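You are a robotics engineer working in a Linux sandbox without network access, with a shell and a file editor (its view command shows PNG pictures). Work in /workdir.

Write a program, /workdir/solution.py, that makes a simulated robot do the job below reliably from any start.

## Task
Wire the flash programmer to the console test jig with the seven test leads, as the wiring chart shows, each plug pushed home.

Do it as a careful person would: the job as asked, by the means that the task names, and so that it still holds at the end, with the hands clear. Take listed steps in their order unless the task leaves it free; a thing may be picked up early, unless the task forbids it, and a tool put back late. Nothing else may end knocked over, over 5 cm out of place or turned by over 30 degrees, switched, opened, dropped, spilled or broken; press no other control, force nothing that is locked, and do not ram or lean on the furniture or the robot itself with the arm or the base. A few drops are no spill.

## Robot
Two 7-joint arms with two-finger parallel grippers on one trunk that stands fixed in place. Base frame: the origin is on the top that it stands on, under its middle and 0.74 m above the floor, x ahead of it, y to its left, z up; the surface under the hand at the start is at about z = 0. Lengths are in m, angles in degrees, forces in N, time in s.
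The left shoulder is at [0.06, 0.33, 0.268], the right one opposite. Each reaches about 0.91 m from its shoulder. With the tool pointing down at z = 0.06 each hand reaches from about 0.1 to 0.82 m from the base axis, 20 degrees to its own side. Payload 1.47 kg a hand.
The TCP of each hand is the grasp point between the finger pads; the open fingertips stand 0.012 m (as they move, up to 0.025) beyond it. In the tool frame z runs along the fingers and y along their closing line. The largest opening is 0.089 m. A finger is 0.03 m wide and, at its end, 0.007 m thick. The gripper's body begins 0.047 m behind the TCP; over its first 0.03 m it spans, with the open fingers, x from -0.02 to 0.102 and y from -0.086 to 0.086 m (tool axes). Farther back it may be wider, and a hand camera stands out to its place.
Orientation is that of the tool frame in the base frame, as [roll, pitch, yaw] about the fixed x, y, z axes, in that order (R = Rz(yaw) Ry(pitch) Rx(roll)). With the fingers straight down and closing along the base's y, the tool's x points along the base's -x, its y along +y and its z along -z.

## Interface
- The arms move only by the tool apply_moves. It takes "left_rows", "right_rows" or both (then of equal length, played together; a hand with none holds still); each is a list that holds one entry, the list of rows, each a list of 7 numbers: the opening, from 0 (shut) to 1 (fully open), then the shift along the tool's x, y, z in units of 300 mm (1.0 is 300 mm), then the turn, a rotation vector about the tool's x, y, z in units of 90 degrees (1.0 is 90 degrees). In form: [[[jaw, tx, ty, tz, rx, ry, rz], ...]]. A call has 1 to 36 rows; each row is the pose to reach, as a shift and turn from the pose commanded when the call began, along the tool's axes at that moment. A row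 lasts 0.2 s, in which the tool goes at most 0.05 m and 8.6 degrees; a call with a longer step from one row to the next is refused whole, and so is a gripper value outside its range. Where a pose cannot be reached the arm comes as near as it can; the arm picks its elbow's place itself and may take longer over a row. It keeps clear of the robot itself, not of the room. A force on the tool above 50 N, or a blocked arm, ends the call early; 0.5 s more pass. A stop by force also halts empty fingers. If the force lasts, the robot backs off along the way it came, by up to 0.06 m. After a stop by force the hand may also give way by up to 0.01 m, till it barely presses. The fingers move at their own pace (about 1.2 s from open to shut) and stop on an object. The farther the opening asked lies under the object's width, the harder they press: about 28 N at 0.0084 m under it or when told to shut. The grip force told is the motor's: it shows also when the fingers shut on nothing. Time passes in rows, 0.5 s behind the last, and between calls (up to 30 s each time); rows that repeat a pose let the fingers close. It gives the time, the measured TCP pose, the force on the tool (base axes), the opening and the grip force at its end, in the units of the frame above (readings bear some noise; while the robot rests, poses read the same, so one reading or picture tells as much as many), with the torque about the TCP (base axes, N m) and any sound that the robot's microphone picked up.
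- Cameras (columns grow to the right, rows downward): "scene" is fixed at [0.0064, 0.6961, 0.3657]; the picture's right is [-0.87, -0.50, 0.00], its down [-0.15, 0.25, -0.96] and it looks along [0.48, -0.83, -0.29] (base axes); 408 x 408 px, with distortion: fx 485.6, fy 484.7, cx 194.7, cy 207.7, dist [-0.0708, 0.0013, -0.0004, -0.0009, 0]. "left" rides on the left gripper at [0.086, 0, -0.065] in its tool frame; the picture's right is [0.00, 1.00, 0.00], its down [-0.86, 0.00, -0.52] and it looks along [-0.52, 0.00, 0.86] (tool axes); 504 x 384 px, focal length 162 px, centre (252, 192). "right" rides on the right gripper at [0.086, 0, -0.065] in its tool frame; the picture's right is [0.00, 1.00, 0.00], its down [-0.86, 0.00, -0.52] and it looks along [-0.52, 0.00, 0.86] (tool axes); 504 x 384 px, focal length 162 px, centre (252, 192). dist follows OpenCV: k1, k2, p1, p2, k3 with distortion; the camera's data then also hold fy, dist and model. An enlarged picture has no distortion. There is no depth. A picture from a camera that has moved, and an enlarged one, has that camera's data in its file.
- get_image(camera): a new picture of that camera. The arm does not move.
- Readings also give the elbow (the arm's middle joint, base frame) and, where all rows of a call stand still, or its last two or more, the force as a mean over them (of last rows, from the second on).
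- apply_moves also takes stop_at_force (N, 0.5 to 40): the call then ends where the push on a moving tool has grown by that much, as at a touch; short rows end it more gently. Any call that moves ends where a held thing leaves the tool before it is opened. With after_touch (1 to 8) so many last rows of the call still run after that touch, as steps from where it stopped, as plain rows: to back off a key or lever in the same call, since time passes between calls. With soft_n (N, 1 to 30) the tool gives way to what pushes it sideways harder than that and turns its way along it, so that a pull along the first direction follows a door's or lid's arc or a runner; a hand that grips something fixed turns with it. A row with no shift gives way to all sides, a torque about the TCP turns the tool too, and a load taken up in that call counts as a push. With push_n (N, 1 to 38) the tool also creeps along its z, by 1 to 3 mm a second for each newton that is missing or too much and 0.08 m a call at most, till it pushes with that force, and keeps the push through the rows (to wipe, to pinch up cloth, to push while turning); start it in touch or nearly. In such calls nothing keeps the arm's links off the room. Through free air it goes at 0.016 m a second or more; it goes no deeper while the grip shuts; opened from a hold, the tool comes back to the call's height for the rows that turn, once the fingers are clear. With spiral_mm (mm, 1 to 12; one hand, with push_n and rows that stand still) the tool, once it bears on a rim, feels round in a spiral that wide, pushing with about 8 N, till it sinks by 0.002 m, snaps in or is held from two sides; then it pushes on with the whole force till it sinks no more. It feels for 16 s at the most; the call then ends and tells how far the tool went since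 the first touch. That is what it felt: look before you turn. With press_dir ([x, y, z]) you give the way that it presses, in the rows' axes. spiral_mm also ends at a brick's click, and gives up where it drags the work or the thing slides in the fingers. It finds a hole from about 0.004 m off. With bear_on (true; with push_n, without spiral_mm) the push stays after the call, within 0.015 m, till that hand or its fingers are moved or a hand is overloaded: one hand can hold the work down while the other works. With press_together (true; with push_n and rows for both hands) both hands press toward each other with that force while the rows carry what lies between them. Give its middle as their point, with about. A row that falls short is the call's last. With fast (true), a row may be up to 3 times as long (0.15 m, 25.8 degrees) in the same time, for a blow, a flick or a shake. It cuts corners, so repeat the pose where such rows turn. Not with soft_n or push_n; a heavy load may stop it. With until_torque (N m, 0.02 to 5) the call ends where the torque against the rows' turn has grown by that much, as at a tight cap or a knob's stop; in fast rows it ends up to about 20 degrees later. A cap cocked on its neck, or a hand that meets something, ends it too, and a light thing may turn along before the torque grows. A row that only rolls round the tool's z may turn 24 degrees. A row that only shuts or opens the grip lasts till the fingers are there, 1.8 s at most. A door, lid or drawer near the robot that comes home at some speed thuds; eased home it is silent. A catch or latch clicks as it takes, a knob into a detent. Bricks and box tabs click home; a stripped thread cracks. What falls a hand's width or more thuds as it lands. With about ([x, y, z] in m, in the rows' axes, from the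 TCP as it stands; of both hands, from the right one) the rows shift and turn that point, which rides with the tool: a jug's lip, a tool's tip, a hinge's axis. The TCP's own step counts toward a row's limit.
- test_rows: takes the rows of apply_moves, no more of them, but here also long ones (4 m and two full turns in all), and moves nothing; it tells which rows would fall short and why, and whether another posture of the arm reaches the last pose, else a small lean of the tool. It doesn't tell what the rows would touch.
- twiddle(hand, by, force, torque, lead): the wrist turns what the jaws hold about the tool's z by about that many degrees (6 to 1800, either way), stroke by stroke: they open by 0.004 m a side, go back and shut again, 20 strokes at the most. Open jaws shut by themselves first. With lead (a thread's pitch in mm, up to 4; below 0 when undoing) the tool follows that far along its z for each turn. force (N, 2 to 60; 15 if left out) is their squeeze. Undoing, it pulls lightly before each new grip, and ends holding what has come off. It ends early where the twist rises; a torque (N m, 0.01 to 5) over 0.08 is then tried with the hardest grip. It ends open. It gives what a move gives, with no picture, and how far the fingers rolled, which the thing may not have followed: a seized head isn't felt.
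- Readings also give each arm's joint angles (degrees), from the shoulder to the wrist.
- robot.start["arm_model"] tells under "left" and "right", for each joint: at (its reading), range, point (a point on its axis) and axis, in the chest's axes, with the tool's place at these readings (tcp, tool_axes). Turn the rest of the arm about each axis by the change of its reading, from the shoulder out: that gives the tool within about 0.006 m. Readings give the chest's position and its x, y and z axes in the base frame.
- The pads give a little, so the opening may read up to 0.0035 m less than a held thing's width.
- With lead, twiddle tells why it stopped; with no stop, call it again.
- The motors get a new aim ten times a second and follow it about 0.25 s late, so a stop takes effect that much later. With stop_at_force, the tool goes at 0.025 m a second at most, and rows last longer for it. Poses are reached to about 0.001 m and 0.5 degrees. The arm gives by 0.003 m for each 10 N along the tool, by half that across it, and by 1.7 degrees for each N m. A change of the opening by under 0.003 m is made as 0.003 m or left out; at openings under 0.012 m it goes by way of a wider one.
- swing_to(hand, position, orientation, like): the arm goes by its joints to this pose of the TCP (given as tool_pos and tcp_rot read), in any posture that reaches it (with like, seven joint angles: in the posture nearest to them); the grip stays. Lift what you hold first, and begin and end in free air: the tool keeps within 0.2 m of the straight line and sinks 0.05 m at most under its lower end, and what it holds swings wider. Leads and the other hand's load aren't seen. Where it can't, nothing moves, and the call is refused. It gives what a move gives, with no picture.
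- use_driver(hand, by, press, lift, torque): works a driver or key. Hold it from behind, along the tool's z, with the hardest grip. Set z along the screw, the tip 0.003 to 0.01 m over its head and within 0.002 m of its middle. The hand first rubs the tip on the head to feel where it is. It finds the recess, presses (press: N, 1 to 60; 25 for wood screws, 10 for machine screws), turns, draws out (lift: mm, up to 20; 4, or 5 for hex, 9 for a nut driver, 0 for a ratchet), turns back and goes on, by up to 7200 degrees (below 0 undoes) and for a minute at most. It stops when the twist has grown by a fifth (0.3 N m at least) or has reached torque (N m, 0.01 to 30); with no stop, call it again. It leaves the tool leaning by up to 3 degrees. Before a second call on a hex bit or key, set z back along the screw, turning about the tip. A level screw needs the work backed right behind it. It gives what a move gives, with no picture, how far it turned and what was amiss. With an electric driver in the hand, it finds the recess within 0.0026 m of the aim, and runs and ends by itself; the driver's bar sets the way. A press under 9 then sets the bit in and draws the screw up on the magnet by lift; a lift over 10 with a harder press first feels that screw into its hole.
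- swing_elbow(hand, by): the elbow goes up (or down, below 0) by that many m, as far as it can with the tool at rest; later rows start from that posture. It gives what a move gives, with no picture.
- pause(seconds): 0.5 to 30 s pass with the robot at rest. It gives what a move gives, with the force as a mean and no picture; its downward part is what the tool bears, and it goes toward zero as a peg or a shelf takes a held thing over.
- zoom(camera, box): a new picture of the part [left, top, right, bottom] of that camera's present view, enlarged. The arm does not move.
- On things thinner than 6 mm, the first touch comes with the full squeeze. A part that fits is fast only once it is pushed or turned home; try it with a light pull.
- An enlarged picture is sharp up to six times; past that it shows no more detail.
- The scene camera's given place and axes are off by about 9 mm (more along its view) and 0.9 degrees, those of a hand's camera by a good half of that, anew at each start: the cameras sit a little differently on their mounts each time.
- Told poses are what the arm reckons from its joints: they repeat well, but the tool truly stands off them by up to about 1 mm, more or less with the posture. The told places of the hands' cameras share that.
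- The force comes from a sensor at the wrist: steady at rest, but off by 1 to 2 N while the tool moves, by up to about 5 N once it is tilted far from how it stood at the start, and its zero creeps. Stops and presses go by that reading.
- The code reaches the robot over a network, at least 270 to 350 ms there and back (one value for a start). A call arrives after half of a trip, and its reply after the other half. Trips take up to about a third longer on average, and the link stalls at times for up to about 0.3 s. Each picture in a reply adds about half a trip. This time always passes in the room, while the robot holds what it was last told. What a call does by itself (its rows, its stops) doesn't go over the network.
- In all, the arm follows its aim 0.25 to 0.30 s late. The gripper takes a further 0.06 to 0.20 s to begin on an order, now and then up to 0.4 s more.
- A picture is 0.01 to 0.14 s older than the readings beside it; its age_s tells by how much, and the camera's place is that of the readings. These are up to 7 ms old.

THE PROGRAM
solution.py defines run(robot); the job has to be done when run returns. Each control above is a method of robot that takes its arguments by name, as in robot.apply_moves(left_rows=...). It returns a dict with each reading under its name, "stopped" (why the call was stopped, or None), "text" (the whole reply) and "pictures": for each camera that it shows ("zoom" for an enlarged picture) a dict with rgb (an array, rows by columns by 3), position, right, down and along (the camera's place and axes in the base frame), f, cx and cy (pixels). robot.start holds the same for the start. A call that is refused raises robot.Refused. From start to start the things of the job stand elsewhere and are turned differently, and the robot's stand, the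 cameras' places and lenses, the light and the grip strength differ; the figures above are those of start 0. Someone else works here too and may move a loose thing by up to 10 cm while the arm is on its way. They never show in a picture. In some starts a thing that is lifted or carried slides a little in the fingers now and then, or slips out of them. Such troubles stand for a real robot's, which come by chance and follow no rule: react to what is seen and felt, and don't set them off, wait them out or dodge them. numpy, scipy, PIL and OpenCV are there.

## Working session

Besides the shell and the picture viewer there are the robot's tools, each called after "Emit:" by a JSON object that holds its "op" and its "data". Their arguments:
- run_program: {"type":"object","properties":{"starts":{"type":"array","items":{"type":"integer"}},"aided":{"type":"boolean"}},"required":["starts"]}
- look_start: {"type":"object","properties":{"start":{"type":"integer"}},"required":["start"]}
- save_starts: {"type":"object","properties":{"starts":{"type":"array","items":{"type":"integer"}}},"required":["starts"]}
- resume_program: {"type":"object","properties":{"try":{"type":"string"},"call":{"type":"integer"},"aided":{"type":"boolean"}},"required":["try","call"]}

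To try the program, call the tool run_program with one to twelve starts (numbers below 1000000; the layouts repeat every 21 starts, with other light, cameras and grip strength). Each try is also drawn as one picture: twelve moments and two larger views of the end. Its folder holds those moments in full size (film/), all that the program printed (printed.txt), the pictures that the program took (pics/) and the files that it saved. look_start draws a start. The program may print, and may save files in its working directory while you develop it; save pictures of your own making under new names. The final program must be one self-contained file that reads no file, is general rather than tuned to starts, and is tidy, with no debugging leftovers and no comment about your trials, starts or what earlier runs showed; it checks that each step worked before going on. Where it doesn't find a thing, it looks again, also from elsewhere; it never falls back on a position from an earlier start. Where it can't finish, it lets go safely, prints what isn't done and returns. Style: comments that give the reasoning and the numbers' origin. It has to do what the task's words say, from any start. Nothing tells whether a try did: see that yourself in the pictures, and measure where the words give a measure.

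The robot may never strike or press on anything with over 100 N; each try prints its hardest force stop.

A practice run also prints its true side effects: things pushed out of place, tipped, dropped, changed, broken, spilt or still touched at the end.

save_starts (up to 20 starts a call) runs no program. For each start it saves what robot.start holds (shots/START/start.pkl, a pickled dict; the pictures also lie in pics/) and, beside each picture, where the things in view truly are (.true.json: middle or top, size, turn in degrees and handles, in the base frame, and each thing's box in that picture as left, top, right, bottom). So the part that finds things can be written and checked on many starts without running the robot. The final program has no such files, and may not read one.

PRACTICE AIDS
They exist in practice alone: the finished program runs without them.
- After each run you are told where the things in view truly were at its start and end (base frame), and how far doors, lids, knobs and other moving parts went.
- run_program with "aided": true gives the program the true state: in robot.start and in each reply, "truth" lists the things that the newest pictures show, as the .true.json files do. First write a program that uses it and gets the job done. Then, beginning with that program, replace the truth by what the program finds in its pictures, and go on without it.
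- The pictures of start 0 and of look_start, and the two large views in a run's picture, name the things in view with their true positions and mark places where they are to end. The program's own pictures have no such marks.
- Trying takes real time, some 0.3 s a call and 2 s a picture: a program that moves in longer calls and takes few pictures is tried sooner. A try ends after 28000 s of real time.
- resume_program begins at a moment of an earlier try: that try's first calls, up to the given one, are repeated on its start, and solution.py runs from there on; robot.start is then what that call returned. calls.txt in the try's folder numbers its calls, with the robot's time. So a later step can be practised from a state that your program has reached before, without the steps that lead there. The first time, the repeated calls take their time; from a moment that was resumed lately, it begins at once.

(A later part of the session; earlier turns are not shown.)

Emit:
{"op": "run_program", "data": {"starts": [2001,2010,1103,2000,2009,2004,2012,2013,2014,2015,2016,2019]}}

```text
start 2001: the program ran to its end; ended at 1189 s after 430 calls; force stops 0; side effects: none; picture: runs/033_start2001/film.png
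truly, at the start (base frame, m): black test lead middle [0.335, -0.07, 0.002]; black test plug middle [0.373, 0.156, 0.006], turned 83.0 degrees; black test plug middle [0.295, -0.296, 0.006], turned -40.0 degrees; red test lead middle [0.194, 0.008, 0.002]; red test plug middle [0.195, 0.238, 0.006], turned 86.0 degrees; red test plug middle [0.195, -0.222, 0.006], turned 96.0 degrees; orange test lead middle [0.353, 0.018, 0.003]; orange test plug middle [0.345, 0.244, 0.006], turned 112.0 degrees; orange test plug middle [0.345, -0.204, 0.006], turned 115.0 degrees; yellow test lead middle [0.222, 0.108, 0.002]; yellow test plug middle [0.233, 0.338, 0.006], turned 66.0 degrees; yellow test plug middle [0.212, -0.122, 0.006], turned 89.0 degrees; green test lead middle [0.146, -0.005, 0.002]; green test plug middle [0.162, 0.224, 0.006], turned 104.0 degrees; green test plug middle [0.13, -0.235, 0.006], turned 90.0 degrees; blue test lead middle [0.31, 0.02, 0.003]
truly, at the end (base frame, m): black test lead middle [0.298, 0.077, 0.013]; black test plug middle [0.395, 0.245, 0.03], turned -92.0 degrees; black test plug middle [0.366, -0.088, 0.03], turned -45.0 degrees; red test lead middle [0.275, 0.1, 0.013]; red test plug middle [0.395, 0.215, 0.03], turned -160.0 degrees; red test plug middle [0.369, -0.028, 0.03], turned -46.0 degrees; orange test lead middle [0.296, 0.026, 0.014]; orange test plug middle [0.395, 0.185, 0.03], turned 141.0 degrees; orange test plug middle [0.363, -0.148, 0.03], turned -88.0 degrees; yellow test lead middle [0.27, 0.056, 0.014]; yellow test plug middle [0.395, 0.155, 0.03], turned 141.0 degrees; yellow test plug middle [0.368, -0.058, 0.03], turned -34.0 degrees; green test lead middle [0.293, -0.037, 0.021]; green test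 plug middle [0.395, 0.125, 0.03], turned 161.0 degrees; green test plug middle [0.361, -0.208, 0.03], turned 67.0 degrees; blue test lead middle [0.269, 0.002, 0.012]
All fourteen plugs are home.

start 2010: the program ran to its end; ended at 1136 s after 415 calls; force stops 0; side effects: none; picture: runs/033_start2010/film.png
truly, at the start (base frame, m): black test lead middle [0.325, 0.103, 0.003]; black test plug middle [0.281, 0.329, 0.006], turned 23.0 degrees; black test plug middle [0.372, -0.122, 0.007], turned -169.0 degrees; red test lead middle [0.207, 0.114, 0.003]; red test plug middle [0.235, 0.342, 0.006], turned 104.0 degrees; red test plug middle [0.179, -0.115, 0.006], turned 83.0 degrees; orange test lead middle [0.378, -0.053, 0.002]; orange test plug middle [0.37, 0.177, 0.006], turned 91.0 degrees; orange test plug middle [0.385, -0.283, 0.006], turned 99.0 degrees; yellow test lead middle [0.226, 0.029, 0.003]; yellow test plug middle [0.206, 0.255, 0.006], turned 62.0 degrees; yellow test plug middle [0.212, -0.2, 0.006], turned 85.0 degrees; green test lead middle [0.207, -0.09, 0.002]; green test plug middle [0.145, 0.13, 0.006], turned 128.0 degrees; green test plug middle [0.27, -0.311, 0.006], turned 129.0 degrees; blue test lead middle [0.361, 0.021, 0.002]
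truly, at the end (base frame, m): black test lead middle [0.302, 0.084, 0.014]; black test plug middle [0.396, 0.245, 0.03], turned -170.0 degrees; black test plug middle [0.387, -0.072, 0.03], turned -50.0 degrees; red test lead middle [0.283, 0.106, 0.015]; red test plug middle [0.396, 0.215, 0.03], turned 176.0 degrees; red test plug middle [0.39, -0.013, 0.03], turned -17.0 degrees; orange test lead middle [0.301, 0.031, 0.013]; orange test plug middle [0.396, 0.185, 0.03], turned -93.0 degrees; orange test plug middle [0.384, -0.132, 0.03], turned -17.0 degrees; yellow test lead middle [0.279, 0.062, 0.013]; yellow test plug middle [0.395, 0.156, 0.03], turned -121.0 degrees; yellow test plug middle [0.389, -0.043, 0.03], turned -45.0 degrees; green test lead middle [0.298, -0.032, 0.019]; green test plug middle [0.395, 0.125, 0.03], turned -85.0 degrees; green test plug middle [0.382, -0.192, 0.03], turned 31.0 degrees; blue test lead middle [0.293, 0.031, 0.013]
All fourteen plugs are home.

start 1103: the program ran to its end; ended at 906 s after 337 calls; force stops 0; side effects: none; picture: runs/033_start1103/film.png
truly, at the start (base frame, m): black test lead middle [0.356, 0.089, 0.004]; black test plug middle [0.428, 0.306, 0.006], turned 35.0 degrees; black test plug middle [0.309, -0.131, 0.006], turned -31.0 degrees; red test lead middle [0.241, 0.115, 0.002]; red test plug middle [0.296, 0.337, 0.006], turned 66.0 degrees; red test plug middle [0.19, -0.109, 0.006], turned 87.0 degrees; orange test lead middle [0.37, 0.075, 0.005]; orange test plug middle [0.381, 0.298, 0.006], turned 4.0 degrees; orange test plug middle [0.381, -0.15, 0.006], turned 88.0 degrees; yellow test lead middle [0.259, 0.076, 0.003]; yellow test plug middle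 [0.244, 0.305, 0.006], turned 49.0 degrees; yellow test plug middle [0.277, -0.152, 0.006], turned 153.0 degrees; green test lead middle [0.278, -0.046, 0.002]; green test plug middle [0.288, 0.183, 0.006], turned 99.0 degrees; green test plug middle [0.27, -0.276, 0.006], turned 87.0 degrees; blue test lead middle [0.377, -0.023, 0.002]
truly, at the end (base frame, m): black test lead middle [0.351, 0.084, 0.013]; black test plug middle [0.445, 0.245, 0.03], turned -112.0 degrees; black test plug middle [0.422, -0.084, 0.03], turned -77.0 degrees; red test lead middle [0.342, 0.098, 0.015]; red test plug middle [0.445, 0.215, 0.03], turned -114.0 degrees; red test plug middle [0.421, -0.024, 0.03], turned -82.0 degrees; orange test lead middle [0.351, 0.021, 0.012]; orange test plug middle [0.445, 0.185, 0.03], turned 132.0 degrees; orange test plug middle [0.422, -0.144, 0.03], turned -56.0 degrees; yellow test lead middle [0.323, 0.069, 0.014]; yellow test plug middle [0.445, 0.155, 0.03], turned 88.0 degrees; yellow test plug middle [0.422, -0.054, 0.03], turned -52.0 degrees; green test lead middle [0.349, -0.032, 0.018]; green test plug middle [0.445, 0.125, 0.03], turned -116.0 degrees; green test plug middle [0.422, -0.204, 0.03], turned 63.0 degrees; blue test lead middle [0.369, -0.008, 0.011]
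All fourteen plugs are home.

start 2000: the program ran to its end; ended at 1019 s after 374 calls; force stops 0; side effects: none; picture: runs/033_start2000/film.png
truly, at the start (base frame, m): black test lead middle [0.303, 0.053, 0.002]; black test plug middle [0.324, 0.283, 0.006], turned 90.0 degrees; black test plug middle [0.283, -0.176, 0.006], turned 64.0 degrees; red test lead middle [0.176, -0.088, 0.003]; orange test lead middle [0.363, 0.038, 0.002]; orange test plug middle [0.357, 0.268, 0.006], turned 88.0 degrees; orange test plug middle [0.368, -0.192, 0.006], turned 102.0 degrees; yellow test lead middle [0.267, -0.153, 0.002]; yellow test plug middle [0.267, 0.077, 0.006], turned -80.0 degrees; yellow test plug middle [0.28, -0.383, 0.006], turned -52.0 degrees; green test lead middle [0.2, 0.059, 0.002]; green test plug middle [0.245, 0.281, 0.006], turned 98.0 degrees; green test plug middle [0.15, -0.159, 0.006], turned 64.0 degrees; blue test lead middle [0.319, -0.094, 0.002]; blue test plug middle [0.329, 0.136, 0.006], turned 101.0 degrees; blue test plug middle [0.308, -0.324, 0.006], turned 82.0 degrees
truly, at the end (base frame, m): black test lead middle [0.311, 0.03, 0.015]; black test plug middle [0.395, 0.195, 0.03], turned 157.0 degrees; black test plug middle [0.395, -0.135, 0.03], turned -27.0 degrees; red test lead middle [0.288, 0.042, 0.015]; red test plug middle [0.395, 0.165, 0.03], turned -164.0 degrees; red test plug middle [0.395, -0.075, 0.03], turned 51.0 degrees; orange test lead middle [0.311, -0.036, 0.012]; orange test plug middle [0.395, 0.135, 0.03], turned -116.0 degrees; orange test plug middle [0.395, -0.195, 0.03], turned -86.0 degrees; yellow test lead middle [0.284, -0.004, 0.012]; yellow test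 plug middle [0.395, 0.105, 0.03], turned -172.0 degrees; yellow test plug middle [0.395, -0.105, 0.03], turned 18.0 degrees; green test lead middle [0.31, -0.087, 0.018]; green test plug middle [0.395, 0.075, 0.03], turned -114.0 degrees; green test plug middle [0.395, -0.255, 0.03], turned 24.0 degrees; blue test lead middle [0.309, -0.077, 0.012]
All fourteen plugs are home.

start 2009: the program ran to its end; ended at 1076 s after 396 calls; force stops 0; side effects: none; picture: runs/033_start2009/film.png
truly, at the start (base frame, m): black test lead middle [0.288, -0.085, 0.002]; black test plug middle [0.289, 0.145, 0.006], turned 103.0 degrees; black test plug middle [0.287, -0.315, 0.006], turned 72.0 degrees; red test lead middle [0.202, -0.15, 0.003]; red test plug middle [0.202, 0.077, 0.007], turned -4.0 degrees; red test plug middle [0.208, -0.378, 0.006], turned 151.0 degrees; orange test lead middle [0.309, -0.001, 0.003]; orange test plug middle [0.26, 0.224, 0.006], turned -36.0 degrees; orange test plug middle [0.371, -0.223, 0.006], turned 111.0 degrees; yellow test lead middle [0.202, -0.069, 0.003]; yellow test plug middle [0.193, 0.16, 0.006], turned -55.0 degrees; yellow test plug middle [0.217, -0.296, 0.006], turned 101.0 degrees; green test lead middle [0.12, -0.062, 0.002]; green test plug middle [0.085, 0.165, 0.006], turned 117.0 degrees; green test plug middle [0.156, -0.29, 0.006], turned 103.0 degrees; blue test lead middle [0.348, -0.118, 0.002]
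truly, at the end (base frame, m): black test lead middle [0.308, -0.022, 0.013]; black test plug middle [0.395, 0.145, 0.03], turned -179.0 degrees; black test plug middle [0.371, -0.169, 0.03], turned -33.0 degrees; red test lead middle [0.28, -0.015, 0.015]; red test plug middle [0.395, 0.115, 0.03], turned -144.0 degrees; red test plug middle [0.37, -0.109, 0.03], turned -75.0 degrees; orange test lead middle [0.3, -0.071, 0.014]; orange test plug middle [0.395, 0.085, 0.03], turned -130.0 degrees; orange test plug middle [0.371, -0.229, 0.03], turned 71.0 degrees; yellow test lead middle [0.27, -0.032, 0.014]; yellow test plug middle [0.395, 0.055, 0.03], turned 88.0 degrees; yellow test plug middle [0.371, -0.139, 0.03], turned -10.0 degrees; green test lead middle [0.292, -0.131, 0.02]; green test plug middle [0.395, 0.025, 0.03], turned 90.0 degrees; green test plug middle [0.371, -0.289, 0.03], turned -26.0 degrees; blue test lead middle [0.275, -0.089, 0.012]
All fourteen plugs are home.

start 2004: the program ran to its end; ended at 1023 s after 368 calls; force stops 0; side effects: none; picture: runs/033_start2004/film.png
truly, at the start (base frame, m): black test lead middle [0.335, 0.032, 0.002]; black test plug middle [0.335, 0.262, 0.006], turned 98.0 degrees; black test plug middle [0.335, -0.198, 0.006], turned 72.0 degrees; red test lead middle [0.213, 0.123, 0.003]; red test plug middle [0.233, 0.352, 0.006], turned 93.0 degrees; red test plug middle [0.193, -0.106, 0.006], turned 85.0 degrees; orange test lead middle [0.426, -0.035, 0.003]; orange test plug middle [0.421, 0.194, 0.006], turned 94.0 degrees; orange test plug middle [0.414, -0.263, 0.006], turned 118.0 degrees; yellow test lead middle [0.264, -0.007, 0.002]; yellow test plug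 middle [0.266, 0.222, 0.006], turned 68.0 degrees; yellow test plug middle [0.262, -0.237, 0.006], turned 91.0 degrees; green test lead middle [0.192, -0.014, 0.002]; green test plug middle [0.169, 0.215, 0.006], turned 124.0 degrees; green test plug middle [0.213, -0.243, 0.006], turned 176.0 degrees; blue test lead middle [0.424, 0.041, 0.004]
truly, at the end (base frame, m): black test lead middle [0.359, 0.074, 0.012]; black test plug middle [0.445, 0.245, 0.03], turned 117.0 degrees; black test plug middle [0.431, -0.092, 0.03], turned 33.0 degrees; red test lead middle [0.332, 0.095, 0.013]; red test plug middle [0.445, 0.215, 0.03], turned -119.0 degrees; red test plug middle [0.431, -0.032, 0.03], turned 28.0 degrees; orange test lead middle [0.361, 0.015, 0.011]; orange test plug middle [0.445, 0.185, 0.03], turned -141.0 degrees; orange test plug middle [0.43, -0.152, 0.03], turned -68.0 degrees; yellow test lead middle [0.326, 0.043, 0.012]; yellow test plug middle [0.445, 0.155, 0.03], turned -137.0 degrees; yellow test plug middle [0.431, -0.062, 0.03], turned -62.0 degrees; green test lead middle [0.355, -0.042, 0.02]; green test plug middle [0.445, 0.125, 0.03], turned 50.0 degrees; green test plug middle [0.43, -0.212, 0.03], turned 24.0 degrees; blue test lead middle [0.335, 0.013, 0.013]
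All fourteen plugs are home.

start 2012: the program ran to its end; ended at 1047 s after 392 calls; force stops 0; side effects: none; picture: runs/033_start2012/film.png
truly, at the start (base frame, m): black test lead middle [0.319, 0.091, 0.002]; black test plug middle [0.294, 0.32, 0.006], turned 134.0 degrees; black test plug middle [0.34, -0.138, 0.006], turned 80.0 degrees; red test lead middle [0.262, 0.091, 0.003]; red test plug middle [0.262, 0.319, 0.006], turned 56.0 degrees; red test plug middle [0.255, -0.137, 0.006], turned 42.0 degrees; orange test lead middle [0.395, 0.016, 0.002]; orange test plug middle [0.395, 0.246, 0.006], turned 88.0 degrees; orange test plug middle [0.395, -0.214, 0.006], turned 100.0 degrees; yellow test lead middle [0.261, 0.021, 0.002]; yellow test plug middle [0.252, 0.247, 0.006], turned 90.0 degrees; yellow test plug middle [0.265, -0.207, 0.006], turned 89.0 degrees; green test lead middle [0.215, 0.116, 0.002]; green test plug middle [0.229, 0.345, 0.006], turned 105.0 degrees; green test plug middle [0.201, -0.114, 0.006], turned 91.0 degrees; blue test lead middle [0.357, -0.016, 0.002]
truly, at the end (base frame, m): black test lead middle [0.348, 0.079, 0.014]; black test plug middle [0.445, 0.245, 0.03], turned 167.0 degrees; black test plug middle [0.424, -0.078, 0.03], turned -74.0 degrees; red test lead middle [0.329, 0.106, 0.014]; red test plug middle [0.445, 0.215, 0.03], turned -112.0 degrees; red test plug middle [0.431, -0.018, 0.03], turned -53.0 degrees; orange test lead middle [0.346, 0.031, 0.011]; orange test plug middle [0.445, 0.185, 0.03], turned -116.0 degrees; orange test plug middle [0.417, -0.137, 0.03], turned -60.0 degrees; yellow test lead middle [0.323, 0.059, 0.016]; yellow test plug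 middle [0.445, 0.155, 0.03], turned -168.0 degrees; yellow test plug middle [0.427, -0.048, 0.03], turned -10.0 degrees; green test lead middle [0.338, -0.029, 0.02]; green test plug middle [0.445, 0.125, 0.03], turned 170.0 degrees; green test plug middle [0.411, -0.197, 0.03], turned -83.0 degrees; blue test lead middle [0.326, 0.015, 0.013]
All fourteen plugs are home.

start 2013: the program ran to its end; ended at 1115 s after 396 calls; force stops 0; side effects: none; picture: runs/033_start2013/film.png
truly, at the start (base frame, m): black test lead middle [0.332, -0.068, 0.003]; black test plug middle [0.335, 0.162, 0.006], turned 121.0 degrees; black test plug middle [0.325, -0.297, 0.006], turned 88.0 degrees; red test lead middle [0.16, 0.018, 0.002]; red test plug middle [0.147, 0.248, 0.006], turned 89.0 degrees; red test plug middle [0.174, -0.211, 0.006], turned 100.0 degrees; orange test lead middle [0.395, -0.084, 0.002]; orange test plug middle [0.395, 0.146, 0.006], turned 88.0 degrees; orange test plug middle [0.395, -0.314, 0.006], turned 100.0 degrees; yellow test lead middle [0.317, -0.173, 0.002]; yellow test plug middle [0.279, 0.054, 0.006], turned 82.0 degrees; yellow test plug middle [0.356, -0.399, 0.006], turned 102.0 degrees; green test lead middle [0.213, -0.106, 0.002]; green test plug middle [0.16, 0.118, 0.006], turned 122.0 degrees; green test plug middle [0.267, -0.329, 0.006], turned 108.0 degrees; blue test lead middle [0.366, -0.092, 0.002]
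truly, at the end (base frame, m): black test lead middle [0.343, -0.016, 0.012]; black test plug middle [0.445, 0.145, 0.03], turned 148.0 degrees; black test plug middle [0.417, -0.168, 0.03], turned -45.0 degrees; red test lead middle [0.324, -0.001, 0.014]; red test plug middle [0.445, 0.115, 0.03], turned 142.0 degrees; red test plug middle [0.421, -0.108, 0.03], turned 85.0 degrees; orange test lead middle [0.342, -0.063, 0.012]; orange test plug middle [0.445, 0.085, 0.03], turned -136.0 degrees; orange test plug middle [0.413, -0.228, 0.03], turned -63.0 degrees; yellow test lead middle [0.344, -0.068, 0.015]; yellow test plug middle [0.445, 0.055, 0.03], turned -122.0 degrees; yellow test plug middle [0.419, -0.138, 0.03], turned -96.0 degrees; green test lead middle [0.336, -0.127, 0.018]; green test plug middle [0.445, 0.025, 0.03], turned 123.0 degrees; green test plug middle [0.41, -0.288, 0.03], turned -22.0 degrees; blue test lead middle [0.33, -0.078, 0.014]
All fourteen plugs are home.

start 2014: the program ran to its end; ended at 1235 s after 445 calls; force stops 1, the hardest at 50 N; side effects: none; picture: runs/033_start2014/film.png
truly, at the start (base frame, m): black test lead middle [0.395, 0.106, 0.003]; black test plug middle [0.454, 0.329, 0.006], turned 78.0 degrees; black test plug middle [0.336, -0.116, 0.006], turned 76.0 degrees; red test lead middle [0.238, 0.099, 0.002]; red test plug middle [0.236, 0.329, 0.006], turned 86.0 degrees; red test plug middle [0.241, -0.131, 0.006], turned 97.0 degrees; orange test lead middle [0.408, 0.004, 0.003]; orange test plug middle [0.419, 0.234, 0.006], turned 87.0 degrees; orange test plug middle [0.398, -0.225, 0.006], turned 106.0 degrees; yellow test lead middle [0.315, 0.1, 0.003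]; yellow test plug middle [0.36, 0.322, 0.006], turned 60.0 degrees; yellow test plug middle [0.276, -0.121, 0.006], turned 49.0 degrees; green test lead middle [0.165, 0.071, 0.002]; green test plug middle [0.19, 0.3, 0.006], turned 102.0 degrees; green test plug middle [0.139, -0.158, 0.006], turned 88.0 degrees; blue test lead middle [0.355, 0.003, 0.002]
truly, at the end (base frame, m): black test lead middle [0.343, 0.102, 0.012]; black test plug middle [0.445, 0.245, 0.03], turned -148.0 degrees; black test plug middle [0.423, -0.063, 0.03], turned -62.0 degrees; red test lead middle [0.325, 0.111, 0.014]; red test plug middle [0.445, 0.215, 0.03], turned 159.0 degrees; red test plug middle [0.428, -0.003, 0.03], turned -24.0 degrees; orange test lead middle [0.345, 0.045, 0.017]; orange test plug middle [0.444, 0.185, 0.03], turned 95.0 degrees; orange test plug middle [0.418, -0.123, 0.03], turned -55.0 degrees; yellow test lead middle [0.322, 0.073, 0.013]; yellow test plug middle [0.445, 0.155, 0.03], turned -177.0 degrees; yellow test plug middle [0.426, -0.033, 0.03], turned -28.0 degrees; green test lead middle [0.336, -0.024, 0.018]; green test plug middle [0.445, 0.125, 0.03], turned 133.0 degrees; green test plug middle [0.414, -0.182, 0.03], turned -80.0 degrees; blue test lead middle [0.339, 0.011, 0.011]
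All fourteen plugs are home.

start 2015: the program ran to its end; ended at 1101 s after 395 calls; force stops 0; side effects: none; picture: runs/033_start2015/film.png
truly, at the start (base frame, m): black test lead middle [0.257, 0.037, 0.002]; black test plug middle [0.218, 0.263, 0.006], turned 107.0 degrees; black test plug middle [0.295, -0.19, 0.006], turned 81.0 degrees; red test lead middle [0.202, -0.119, 0.002]; red test plug middle [0.191, 0.11, 0.006], turned 76.0 degrees; red test plug middle [0.218, -0.349, 0.006], turned 87.0 degrees; orange test lead middle [0.312, 0.021, 0.002]; orange test plug middle [0.285, 0.246, 0.006], turned 100.0 degrees; orange test plug middle [0.335, -0.202, 0.006], turned 104.0 degrees; yellow test lead middle [0.145, 0.077, 0.003]; yellow test plug middle [0.163, 0.306, 0.006], turned 52.0 degrees; yellow test plug middle [0.135, -0.153, 0.006], turned 133.0 degrees; green test lead middle [0.142, -0.036, 0.002]; green test plug middle [0.122, 0.189, 0.006], turned 111.0 degrees; green test plug middle [0.162, -0.261, 0.006], turned 99.0 degrees; blue test lead middle [0.317, -0.042, 0.003]
truly, at the end (base frame, m): black test lead middle [0.302, 0.029, 0.016]; black test plug middle [0.395, 0.195, 0.03], turned 115.0 degrees; black test plug middle [0.371, -0.136, 0.03], turned -60.0 degrees; red test lead middle [0.275, 0.042, 0.012]; red test plug middle [0.395, 0.165, 0.03], turned 172.0 degrees; red test plug middle [0.363, -0.076, 0.03], turned -23.0 degrees; orange test lead middle [0.307, -0.033, 0.012]; orange test plug middle [0.395, 0.135, 0.03], turned -136.0 degrees; orange test plug middle [0.38, -0.195, 0.03], turned 15.0 degrees; yellow test lead middle [0.271, -0.002, 0.014]; yellow test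 plug middle [0.395, 0.105, 0.03], turned -130.0 degrees; yellow test plug middle [0.367, -0.106, 0.03], turned -6.0 degrees; green test lead middle [0.308, -0.093, 0.022]; green test plug middle [0.395, 0.075, 0.03], turned -113.0 degrees; green test plug middle [0.389, -0.254, 0.03], turned -55.0 degrees; blue test lead middle [0.275, -0.059, 0.011]
All fourteen plugs are home.

start 2016: the program ran to its end; ended at 1068 s after 393 calls; force stops 0; side effects: none; picture: runs/033_start2016/film.png
truly, at the start (base frame, m): black test lead middle [0.335, -0.068, 0.002]; black test plug middle [0.335, 0.162, 0.006], turned 96.0 degrees; black test plug middle [0.335, -0.298, 0.006], turned 72.0 degrees; red test lead middle [0.223, 0.019, 0.003]; red test plug middle [0.285, 0.24, 0.006], turned 34.0 degrees; red test plug middle [0.169, -0.203, 0.006], turned 130.0 degrees; orange test lead middle [0.4, -0.096, 0.002]; orange test plug middle [0.407, 0.134, 0.006], turned 85.0 degrees; orange test plug middle [0.392, -0.326, 0.006], turned 99.0 degrees; yellow test lead middle [0.286, -0.173, 0.002]; yellow test plug middle [0.317, 0.055, 0.006], turned 61.0 degrees; yellow test plug middle [0.256, -0.401, 0.006], turned 83.0 degrees; green test lead middle [0.201, -0.125, 0.002]; green test plug middle [0.21, 0.101, 0.006], turned 106.0 degrees; green test plug middle [0.199, -0.352, 0.006], turned 89.0 degrees; blue test lead middle [0.366, -0.102, 0.002]
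truly, at the end (base frame, m): black test lead middle [0.347, -0.02, 0.014]; black test plug middle [0.445, 0.145, 0.03], turned 134.0 degrees; black test plug middle [0.41, -0.19, 0.03], turned -32.0 degrees; red test lead middle [0.322, 0.003, 0.013]; red test plug middle [0.445, 0.115, 0.03], turned -165.0 degrees; red test plug middle [0.408, -0.13, 0.03], turned 150.0 degrees; orange test lead middle [0.35, -0.078, 0.011]; orange test plug middle [0.445, 0.085, 0.03], turned -169.0 degrees; orange test plug middle [0.412, -0.25, 0.03], turned -83.0 degrees; yellow test lead middle [0.318, -0.051, 0.011]; yellow test plug middle [0.445, 0.055, 0.03], turned -126.0 degrees; yellow test plug middle [0.409, -0.16, 0.03], turned -23.0 degrees; green test lead middle [0.348, -0.14, 0.022]; green test plug middle [0.445, 0.025, 0.03], turned -107.0 degrees; green test plug middle [0.414, -0.31, 0.03], turned 12.0 degrees; blue test lead middle [0.353, -0.122, 0.011]
All fourteen plugs are home.

start 2019: the program ran to its end; ended at 1074 s after 393 calls; force stops 0; side effects: none; picture: runs/033_start2019/film.png
truly, at the start (base frame, m): black test lead middle [0.255, 0.069, 0.002]; black test plug middle [0.226, 0.297, 0.006], turned 123.0 degrees; black test plug middle [0.297, -0.157, 0.006], turned 46.0 degrees; red test lead middle [0.17, -0.088, 0.002]; red test plug middle [0.182, 0.142, 0.006], turned 80.0 degrees; red test plug middle [0.16, -0.317, 0.006], turned 70.0 degrees; orange test lead middle [0.354, -0.034, 0.002]; orange test plug middle [0.364, 0.196, 0.006], turned 84.0 degrees; orange test plug middle [0.344, -0.264, 0.006], turned 98.0 degrees; yellow test lead middle [0.274, -0.151, 0.002]; yellow test plug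 middle [0.214, 0.07, 0.006], turned 99.0 degrees; yellow test plug middle [0.338, -0.371, 0.006], turned -81.0 degrees; green test lead middle [0.102, 0.026, 0.002]; green test plug middle [0.035, 0.246, 0.006], turned 149.0 degrees; green test plug middle [0.179, -0.191, 0.006], turned 111.0 degrees; blue test lead middle [0.319, -0.06, 0.003]
truly, at the end (base frame, m): black test lead middle [0.302, 0.051, 0.011]; black test plug middle [0.396, 0.195, 0.03], turned 130.0 degrees; black test plug middle [0.373, -0.12, 0.03], turned 24.0 degrees; red test lead middle [0.277, 0.058, 0.014]; red test plug middle [0.396, 0.165, 0.03], turned 162.0 degrees; red test plug middle [0.379, -0.06, 0.03], turned -71.0 degrees; orange test lead middle [0.295, -0.023, 0.014]; orange test plug middle [0.396, 0.135, 0.03], turned -171.0 degrees; orange test plug middle [0.366, -0.18, 0.03], turned 9.0 degrees; yellow test lead middle [0.289, -0.024, 0.012]; yellow test plug middle [0.396, 0.105, 0.03], turned 136.0 degrees; yellow test plug middle [0.376, -0.09, 0.03], turned -94.0 degrees; green test lead middle [0.29, -0.084, 0.017]; green test plug middle [0.396, 0.075, 0.03], turned 140.0 degrees; green test plug middle [0.361, -0.239, 0.03], turned -18.0 degrees; blue test lead middle [0.273, -0.069, 0.012]
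All fourteen plugs are home.
```

```bash
cd /workdir; python -m dev.fin 033; grep PRINT runs/033*/log.txt | grep -v fourteen | sed 's/runs.033_start//; s/.log.txt:PRINT//' | cut -c1-110; cat runs/033*/log.txt | grep "^backed" | cut -c1-30 | sort | uniq -c; cat runs/033*/log.txt | grep -c "^press"; grep -B5 -A2 "50 N" runs/033_start2014/log.txt | cut -c1-230
```

```text
2001 Trying again: another lead is in the way at the orange plug
2001 Trying again: the lead in the left hand did not come along
2009 Trying again: the lead in the right hand did not come along
2012 Trying again: the pin did not find its socket in the jig
2013 Trying again: the lead in the right hand did not come along
2013 Trying again: the right hand fell short of its aim
2014 Trying again: the lead in the left hand did not come along
2014 Laying the orange plug down where it is: the lead in the left hand did not come along
2014 Trying again: the lead in the left hand did not come along
2014 Laying the orange plug down where it is: the lead in the left hand did not come along
2014 Trying again: the lead in the left hand did not come along
2016 Trying again: the right hand met something on its way down
    165 backed None
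      2 backed stopped in row 2 (left 
      1 backed stopped in row 4 (left 
      1 backed stopped in row 5 (left 
173
  #178 apply l t=479.9 real=993 cpu 0.0 [0.288, 0.1296, 0.0396] [179.8, 0.3, -143.0] F [0.2, -0.1, 0.0] w 0.0112 el 0.3091 j [6, 25, -106] ['stopped in row 2 (left hand): the force on the tool changed by as much as was asked; the 
PRINT Trying again: the lead in the left hand did not come along
put down [0.34   0.12   0.0055] 75.0000 2.5085
  #179 apply l t=482.3 real=1002 cpu 0.1 [0.2878, 0.1295, 0.0629] [179.9, 0.4, -143.1] F [0.7, -0.3, -0.1] w 0.0112 el 0.3199 j [9, 31, -108] ['stopped in row 3 (left hand): the force on the tool changed by as much as was asked; t
PRINT Laying the orange plug down where it is: the lead in the left hand did not come along
  #180 apply l t=484.4 real=1010 cpu 0.0 [0.2884, 0.1291, 0.0397] [179.9, 0.4, -143.3] F [1.6, -2.6, 0.0] w 0.0116 el 0.3090 j [6, 25, -106] ['stopped in row 7 (left hand): the force on the tool passed its limit at 50 N (the readi
  #181 apply l t=488.3 real=1019 cpu 0.0 [0.3393, 0.0975, 0.1411] [-180.0, 0.4, -143.2] F [-0.4, -0.2, -0.4] w 0.0188 el 0.3221 j [6, 47, -108] 
  #182 swing l t=490.5 real=1021 cpu 0.0 [0.3774, 0.2366, 0.293] [180.0, -15.4, -179.5] F [-0.5, -0.1, -0.4] w 0.0188 el 0.3401 j [3, 90, -166] 
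```

View /workdir/view/a.png

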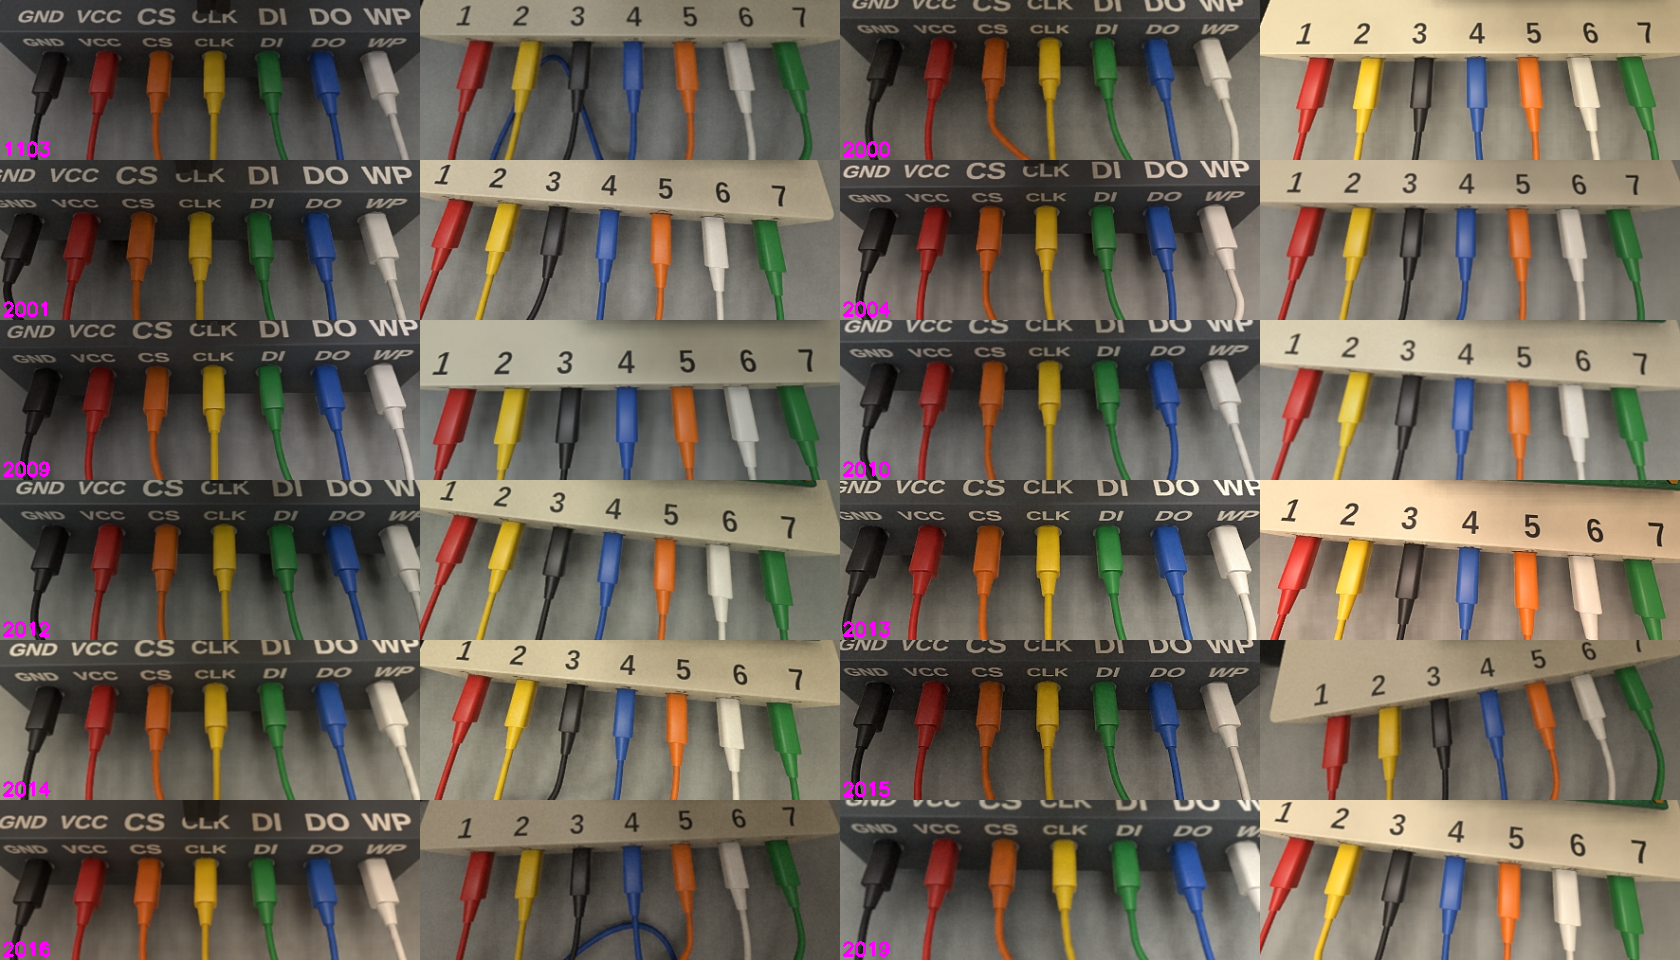

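```bash
cd /workdir && awk '/#15[0-9] /{p=1} /#205 /{p=0} p' runs/033_start2014/log.txt | grep -v "cand\|follow\|  plan\|SURVEY" | sed 's/real=[0-9]* cpu [0-9.]* //; s/(left hand): the force on the tool//' | cut -c1-190
```

```text
  #150 apply r t=399.2 [0.3881, -0.1193, 0.0546] [179.7, 0.0, 175.6] F [0.1, 0.2, -0.4] w 0.0108 el -0.2949 j [-1, 30, -142] 
  #151 apply r t=402.1 [0.4011, -0.121, 0.0543] [-180.0, -0.7, 175.6] F [-5.81, -1.16, 0.84] w 0.0108 el -0.2928 j [-2, 32, -143] 
entry 4 0.0010 0.0059 0.0008 0.0004 [-5.81 -1.16  0.84]
  #152 apply l t=406.4 [0.4697, -0.0318, 0.0867] [179.6, -52.0, -113.1] F [-0.2, 0.0, -0.2] w 0.0000 el 0.2580 j [63, 60, -133] 
  #153 apply l t=409.5 [0.4674, -0.0288, 0.0805] [-177.7, -53.1, -115.4] F [-1.34, 0.2, 26.64] w 0.0000 el 0.2600 j [65, 59, -137] 
hold [-0.0035  0.0021 -0.0065] [-1.34  0.2  26.64] [  20.   30.    4.  113.   65.   59. -137.]
  #154 apply r t=412.1 [0.4103, -0.1218, 0.0546] [-179.6, -1.1, 176.0] F [-9.45, 0.64, -2.06] w 0.0108 el -0.2919 j [-2, 33, -144] ['heard: snap']
push 0 0.0100 0.0151 [-9.45  0.64 -2.06]  snap
  #155 apply r t=413.8 [0.41, -0.1217, 0.0542] [-179.8, -0.4, 175.7] F [1.17, -1.6, -4.06] w 0.0108 el -0.2918 j [-3, 32, -143] 
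eased 0.0148 [ 1.17 -1.6  -4.06]
  #156 apply r t=415.7 [0.41, -0.1217, 0.0545] [-179.7, -0.3, 175.7] F [-0.06, -0.14, -0.56] w 0.0192 el -0.2918 j [-3, 32, -143] 
  #157 apply l t=419.9 [0.3733, 0.236, 0.2797] [178.4, -16.7, -179.1] F [-0.3, -0.3, -0.3] w 0.0000 el 0.3369 j [3, 89, -165] 
  #158 apply r t=422.6 [0.4101, -0.1215, 0.1401] [-179.7, -0.5, 175.7] F [0.0, -0.2, -0.4] w 0.0192 el -0.3099 j [1, 48, -146] 
  #159 swing r t=424.5 [0.3768, -0.2375, 0.2924] [179.8, -15.3, 179.9] F [0.1, -0.2, -0.4] w 0.0192 el -0.3421 j [3, 90, -166] 
  #160 pic 40 left [88, 0, 416, 250] cpu 0.0
  #161 pic 41 right [88, 0, 416, 250] cpu 0.0
NOGRASP blue [0.3042 0.2116 0.0055] crowded
seen
STEP draw left [0.2982 0.0223 0.0055] [np.float64(153.0), array([ 0.3   , -0.02  ,  0.0055]), np.float64(-59.41522981656723), 'blue']
  #162 apply l t=435.1 [0.2912, 0.025, 0.0956] [180.0, 0.0, -27.0] F [-0.6, -0.3, -0.1] w 0.0140 el 0.2881 j [7, 38, 20] 
  #163 pic 42 left [168, 100, 336, 228] cpu 0.0
cable 0.8275 [0.2982 0.0223 0.0055] 153.0000
  #164 apply l t=440.1 [0.2973, 0.0237, 0.0252] [180.0, 0.0, -27.0] F [-0.1, 0.2, 1.4] w 0.0140 el 0.2849 j [-20, 27, 40] 
  #165 apply l t=442.2 [0.2972, 0.0238, 0.0252] [-179.9, 0.0, -27.0] F [-0.32, -0.04, 0.01] w 0.0027 el 0.2849 j [-20, 27, 40] 
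  #166 apply l t=446.0 [0.2997, -0.0202, 0.0345] [180.0, -0.1, -86.5] F [-0.6, -0.3, -0.4] w 0.0024 el 0.2879 j [-32, 34, -8] 
  #167 apply l t=449.9 [0.3558, 0.0002, 0.1396] [-179.9, -0.1, -86.4] F [-0.3, -0.1, -0.2] w 0.0192 el 0.3022 j [-7, 48, -33] 
  #168 swing l t=453.5 [0.3766, 0.2368, 0.2923] [-180.0, -15.2, -179.6] F [-0.2, -0.4, -0.2] w 0.0192 el 0.3432 j [3, 90, -166] 
  #169 pic 43 left [88, 0, 416, 250] cpu 0.0
  #170 pic 44 right [88, 0, 416, 250] cpu 0.1
STEP connect left [0.2966 0.1342 0.0055] [Grasp(middle=array([0.2966, 0.1342, 0.0055]), yaw=np.float64(36.0), roll=0, bold=False), 'orange']
  #171 apply l t=460.9 [0.3022, 0.1394, 0.0959] [180.0, -0.5, -144.2] F [-0.6, -0.4, 0.0] w 0.0192 el 0.3322 j [10, 39, -114] 
  #172 pic 45 left [168, 100, 336, 228] cpu 0.0
hover [(np.float32(0.9996864), array([0.299 , 0.138 , 0.0055]), np.float64(36.0))]
fit [0.2971 0.137  0.0055] 37.0666
way 0.0000 False
  #173 apply l t=466.5 [0.2909, 0.1332, 0.0305] [179.7, 0.2, -142.9] F [-0.3, -0.3, 0.1] w 0.0192 el 0.3039 j [5, 23, -106] 
  #174 apply l t=469.3 [0.2921, 0.132, 0.0278] [179.8, 0.3, -143.1] F [-1.78, 1.61, 10.12] w 0.0124 el 0.3031 j [4, 22, -105] 
press 0.0003 0.0124 [-1.78  1.61 10.12]
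  #175 apply l t=475.6 [0.2917, 0.1324, 0.0276] [179.7, 0.4, -143.1] F [-2.32, 2.53, 10.6] w 0.0120 el 0.3031 j [4, 22, -105] 
  #176 apply l t=477.0 [0.2914, 0.1327, 0.0334] [179.8, 0.3, -143.0] F [0.0, -0.4, 0.2] w 0.0116 el 0.3060 j [5, 23, -106] 
  #177 apply l t=478.4 [0.2879, 0.1293, 0.0338] [179.8, 0.4, -143.1] F [0.9, -0.9, 0.5] w 0.0120 el 0.3060 j [5, 23, -105] ['stopped in row 2  changed by as much as was asked; the commanded 
backed stopped in row 2  changed by as much as was asked; the commanded pose now lies on the row's line, as far along as the tool got
  #178 apply l t=479.9 [0.288, 0.1296, 0.0396] [179.8, 0.3, -143.0] F [0.2, -0.1, 0.0] w 0.0112 el 0.3091 j [6, 25, -106] ['stopped in row 2  changed by as much as was asked; the commanded p
PRINT Trying again: the lead in the left hand did not come along
put down [0.34   0.12   0.0055] 75.0000 2.5085
  #179 apply l t=482.3 [0.2878, 0.1295, 0.0629] [179.9, 0.4, -143.1] F [0.7, -0.3, -0.1] w 0.0112 el 0.3199 j [9, 31, -108] ['stopped in row 3  changed by as much as was asked; the commanded
PRINT Laying the orange plug down where it is: the lead in the left hand did not come along
  #180 apply l t=484.4 [0.2884, 0.1291, 0.0397] [179.9, 0.4, -143.3] F [1.6, -2.6, 0.0] w 0.0116 el 0.3090 j [6, 25, -106] ['stopped in row 7  passed its limit at 50 N (the readings are from
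  #181 apply l t=488.3 [0.3393, 0.0975, 0.1411] [-180.0, 0.4, -143.2] F [-0.4, -0.2, -0.4] w 0.0188 el 0.3221 j [6, 47, -108] 
  #182 swing l t=490.5 [0.3774, 0.2366, 0.293] [180.0, -15.4, -179.5] F [-0.5, -0.1, -0.4] w 0.0188 el 0.3401 j [3, 90, -166] 
  #183 pic 46 left [88, 0, 416, 250] cpu 0.0
  #184 pic 47 right [88, 0, 416, 250] cpu 0.1
NOGRASP orange [0.2962 0.1294 0.0055] failed
seen
STEP draw left [0.2024 0.0223 0.0055] [np.float64(58.4969079784746), array([ 0.14  , -0.07  ,  0.0055]), np.float64(-3.2094062196388506), 'orange']
  #185 apply l t=498.5 [0.204, 0.0307, 0.095] [-179.9, 0.1, -121.9] F [-0.4, -0.2, -0.2] w 0.0136 el 0.3148 j [20, 40, -72] 
  #186 pic 48 left [168, 100, 336, 228] cpu 0.0
cable 0.8487 [0.2024 0.0223 0.0055] 58.4969
  #187 apply l t=503.8 [0.2037, 0.0235, 0.0251] [179.9, -0.4, -121.4] F [-0.4, -0.6, 0.9] w 0.0136 el 0.2799 j [-4, 22, -54] 
  #188 apply l t=505.7 [0.2037, 0.0236, 0.0251] [179.9, -0.4, -121.4] F [-0.33, -0.25, 0.12] w 0.0027 el 0.2799 j [-4, 22, -54] 
  #189 apply l t=512.1 [0.1399, -0.0696, 0.0346] [-179.8, 0.2, -124.9] F [0.2, -0.2, -0.1] w 0.0027 el 0.2431 j [-24, 31, -28] 
  #190 apply l t=515.8 [0.1964, -0.0506, 0.1402] [-179.7, 0.2, -124.8] F [-0.4, -0.2, -0.2] w 0.0188 el 0.2929 j [10, 47, -62] 
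  #191 swing l t=518.8 [0.3768, 0.2368, 0.2927] [-180.0, -15.4, -179.8] F [-0.3, -0.4, -0.2] w 0.0188 el 0.3400 j [3, 90, -166] 
  #192 pic 49 left [88, 0, 416, 250] cpu 0.0
  #193 pic 50 right [88, 0, 416, 250] cpu 0.1
NOGRASP blue [0.29   0.192  0.0055] crowded
seen
STEP draw left [0.2688 0.0682 0.0055] [np.float64(71.99999999999997), array([ 0.3   , -0.06  ,  0.0055]), np.float64(27.464951006729905), 'blue']
  #194 apply l t=527.2 [0.2709, 0.0762, 0.0951] [179.8, -0.2, -108.0] F [-0.3, -0.1, -0.1] w 0.0136 el 0.3110 j [16, 39, -70] 
  #195 pic 51 left [168, 100, 336, 228] cpu 0.0
cable 0.8498 [0.2683 0.0684 0.0055] 72.0000
  #196 apply l t=532.3 [0.2693, 0.0701, 0.0251] [-179.8, 0.0, -108.0] F [-0.1, -0.3, 0.5] w 0.0136 el 0.2877 j [-2, 22, -55] 
  #197 apply l t=534.4 [0.2692, 0.0701, 0.0251] [-179.7, 0.0, -108.0] F [-0.43, -0.23, 0.11] w 0.0024 el 0.2878 j [-2, 22, -55] 
  #198 apply l t=541.7 [0.2998, -0.0595, 0.0345] [180.0, 0.3, -80.4] F [-0.6, 0.3, -0.3] w 0.0024 el 0.2421 j [-20, 34, -8] 
  #199 apply l t=545.5 [0.3507, -0.0277, 0.1395] [-180.0, 0.5, -80.4] F [-0.5, 0.0, -0.1] w 0.0192 el 0.2800 j [-5, 49, -26] 
  #200 swing l t=549.4 [0.3769, 0.237, 0.2924] [-179.8, -15.2, -180.0] F [-0.5, -0.3, -0.3] w 0.0192 el 0.3400 j [3, 90, -166] 
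  #201 pic 52 left [88, 0, 416, 250] cpu 0.0
  #202 pic 53 right [88, 0, 416, 250] cpu 0.1
STEP connect left [0.286  0.065  0.0055] [Grasp(middle=array([0.286 , 0.065 , 0.0055]), yaw=np.float64(66.0), roll=0, bold=False), 'blue']
  #203 apply l t=558.4 [0.2885, 0.0734, 0.0948] [179.5, -0.2, -113.8] F [-0.6, -0.3, -0.2] w 0.0192 el 0.3079 j [11, 39, -74] 
  #204 pic 54 left [168, 100, 336, 228] cpu 0.0
hover [(np.float32(0.9980718), array([0.2878, 0.0708, 0.0055]), np.float64(66.0))]
fit [0.2863 0.0681 0.0055] 65.4702
way 0.0000 False
```

```bash
cd /workdir && for r in 033_start2014 033_start2001 033_start2009 033_start2013 023_start174; do echo == $r; grep -v "cand\|follow\|  plan\|SURVEY\| pic " runs/$r/log.txt | grep -B5 "Trying again: the lead" | sed 's/real=[0-9]* cpu [0-9.]* //; s/(left hand): the force on the tool//; s/el [-0-9.]* //' | cut -c1-150; done | tail -75
```

```text
== 033_start2014
  #175 apply l t=475.6 [0.2917, 0.1324, 0.0276] [179.7, 0.4, -143.1] F [-2.32, 2.53, 10.6] w 0.0120 j [4, 22, -105] 
  #176 apply l t=477.0 [0.2914, 0.1327, 0.0334] [179.8, 0.3, -143.0] F [0.0, -0.4, 0.2] w 0.0116 j [5, 23, -106] 
  #177 apply l t=478.4 [0.2879, 0.1293, 0.0338] [179.8, 0.4, -143.1] F [0.9, -0.9, 0.5] w 0.0120 j [5, 23, -105] ['stopped in row 2  changed by as muc
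backed stopped in row 2  changed by as much as was asked; the commanded pose now lies on the row's line, as far along as the tool got
  #178 apply l t=479.9 [0.288, 0.1296, 0.0396] [179.8, 0.3, -143.0] F [0.2, -0.1, 0.0] w 0.0112 j [6, 25, -106] ['stopped in row 2  changed by as much
PRINT Trying again: the lead in the left hand did not come along
--
  #272 apply l t=755.8 [0.2867, 0.0324, 0.0285] [-178.9, 0.1, -121.5] F [2.22, 3.9, 13.28] w 0.0112 j [-10, 24, -62] 
  #273 apply l t=757.5 [0.2869, 0.0331, 0.0331] [-179.5, 0.2, -121.7] F [1.1, 0.7, 0.3] w 0.0112 j [-8, 25, -63] 
  #274 apply l t=758.9 [0.2863, 0.0317, 0.0342] [-179.2, 0.3, -121.2] F [2.1, 0.8, 0.8] w 0.0112 j [-8, 25, -62] ['stopped in row 2  changed by as muc
backed stopped in row 2  changed by as much as was asked; the commanded pose now lies on the row's line, as far along as the tool got
  #275 apply l t=761.9 [0.2867, 0.0316, 0.0796] [-179.6, 0.5, -121.1] F [2.1, 0.6, -0.8] w 0.0112 j [2, 35, -69] ['stopped in row 6  changed by as muc
PRINT Trying again: the lead in the left hand did not come along
--
  #282 apply l t=780.3 [0.187, -0.0572, 0.0959] [-180.0, -0.5, -160.6] F [-0.3, -0.3, 0.2] w 0.0144 j [0, 39, -89] 
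cable 0.8879 [ 0.1807 -0.0583  0.0055] 16.4990
  #284 apply l t=785.4 [0.1833, -0.057, 0.0252] [-180.0, 0.2, -163.4] F [-0.3, -0.3, 0.1] w 0.0144 j [-18, 28, -78] 
  #285 apply l t=787.2 [0.1832, -0.0569, 0.0251] [-180.0, 0.2, -163.4] F [-0.47, -0.19, -0.12] w 0.0024 j [-18, 28, -78] 
  #286 apply l t=790.7 [0.1449, -0.0506, 0.0417] [-179.9, -0.1, -161.2] F [1.8, -0.5, -0.2] w 0.0024 j [-11, 28, -76] ['stopped in row 10  changed by 
PRINT Trying again: the lead in the left hand did not come along
== 033_start2001
  #174 apply l t=466.4 [0.2677, 0.0445, 0.0267] [179.9, 0.3, -149.6] F [-1.02, 2.09, 7.89] w 0.0112 j [-6, 24, -91] 
  #175 apply l t=467.9 [0.2677, 0.0448, 0.0321] [179.8, 0.2, -149.6] F [-0.3, 0.9, -0.5] w 0.0108 j [-4, 25, -93] 
  #176 apply l t=469.7 [0.2563, 0.0379, 0.0328] [179.8, 0.3, -149.7] F [1.5, 2.3, -0.2] w 0.0108 j [-4, 25, -91] ['stopped in row 4  changed by as muc
backed stopped in row 4  changed by as much as was asked; the commanded pose now lies on the row's line, as far along as the tool got
  #177 apply l t=473.0 [0.2578, 0.0382, 0.0832] [-180.0, 0.5, -149.6] F [2.4, 2.1, -1.3] w 0.0108 j [6, 35, -98] ['stopped in row 6  changed by as muc
PRINT Trying again: the lead in the left hand did not come along
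== 033_start2009
  #30 apply r t=50.6 [0.3249, -0.056, 0.0941] [-179.6, 0.2, 108.0] F [0.1, 0.0, 0.1] w 0.0140 j [3, 38, -64] 
cable 0.8456 [ 0.3229 -0.0479  0.0055] -75.0000
  #32 apply r t=55.6 [0.3244, -0.0496, 0.0253] [179.9, -0.1, 105.1] F [0.0, 0.0, 0.5] w 0.0140 j [-10, 25, -51] 
  #33 apply r t=57.5 [0.3243, -0.0497, 0.0252] [179.9, -0.1, 105.1] F [-0.19, -0.12, 0.25] w 0.0028 j [-10, 25, -51] 
  #34 apply r t=66.4 [0.2104, 0.0705, 0.0358] [-179.9, 0.0, 123.6] F [-0.1, -0.1, 0.4] w 0.0028 j [-17, 31, -42] ['stopped in row 26 (right hand): the
PRINT Trying again: the lead in the right hand did not come along
== 033_start2013
  #30 apply r t=52.6 [0.3896, -0.0884, 0.095] [179.9, 0.2, 100.7] F [-0.4, 0.0, 0.0] w 0.0140 j [-1, 39, -64] 
cable 0.8528 [ 0.3903 -0.0811  0.0055] -76.4969
  #32 apply r t=57.8 [0.3898, -0.0834, 0.0253] [-179.9, -0.3, 103.6] F [-0.1, -0.1, 0.2] w 0.0140 j [-7, 27, -62] 
  #33 apply r t=60.0 [0.3899, -0.0834, 0.0254] [-179.9, -0.3, 103.6] F [-0.29, -0.02, 0.17] w 0.0024 j [-7, 27, -62] 
  #34 apply r t=70.1 [0.2705, 0.0711, 0.0363] [-179.8, 0.2, 123.0] F [-0.3, 0.2, 1.5] w 0.0020 j [-15, 33, -50] ['stopped in row 30 (right hand): the 
PRINT Trying again: the lead in the right hand did not come along
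== 023_start174grep: runs/023_start174/log.txt: No such file or directory
```

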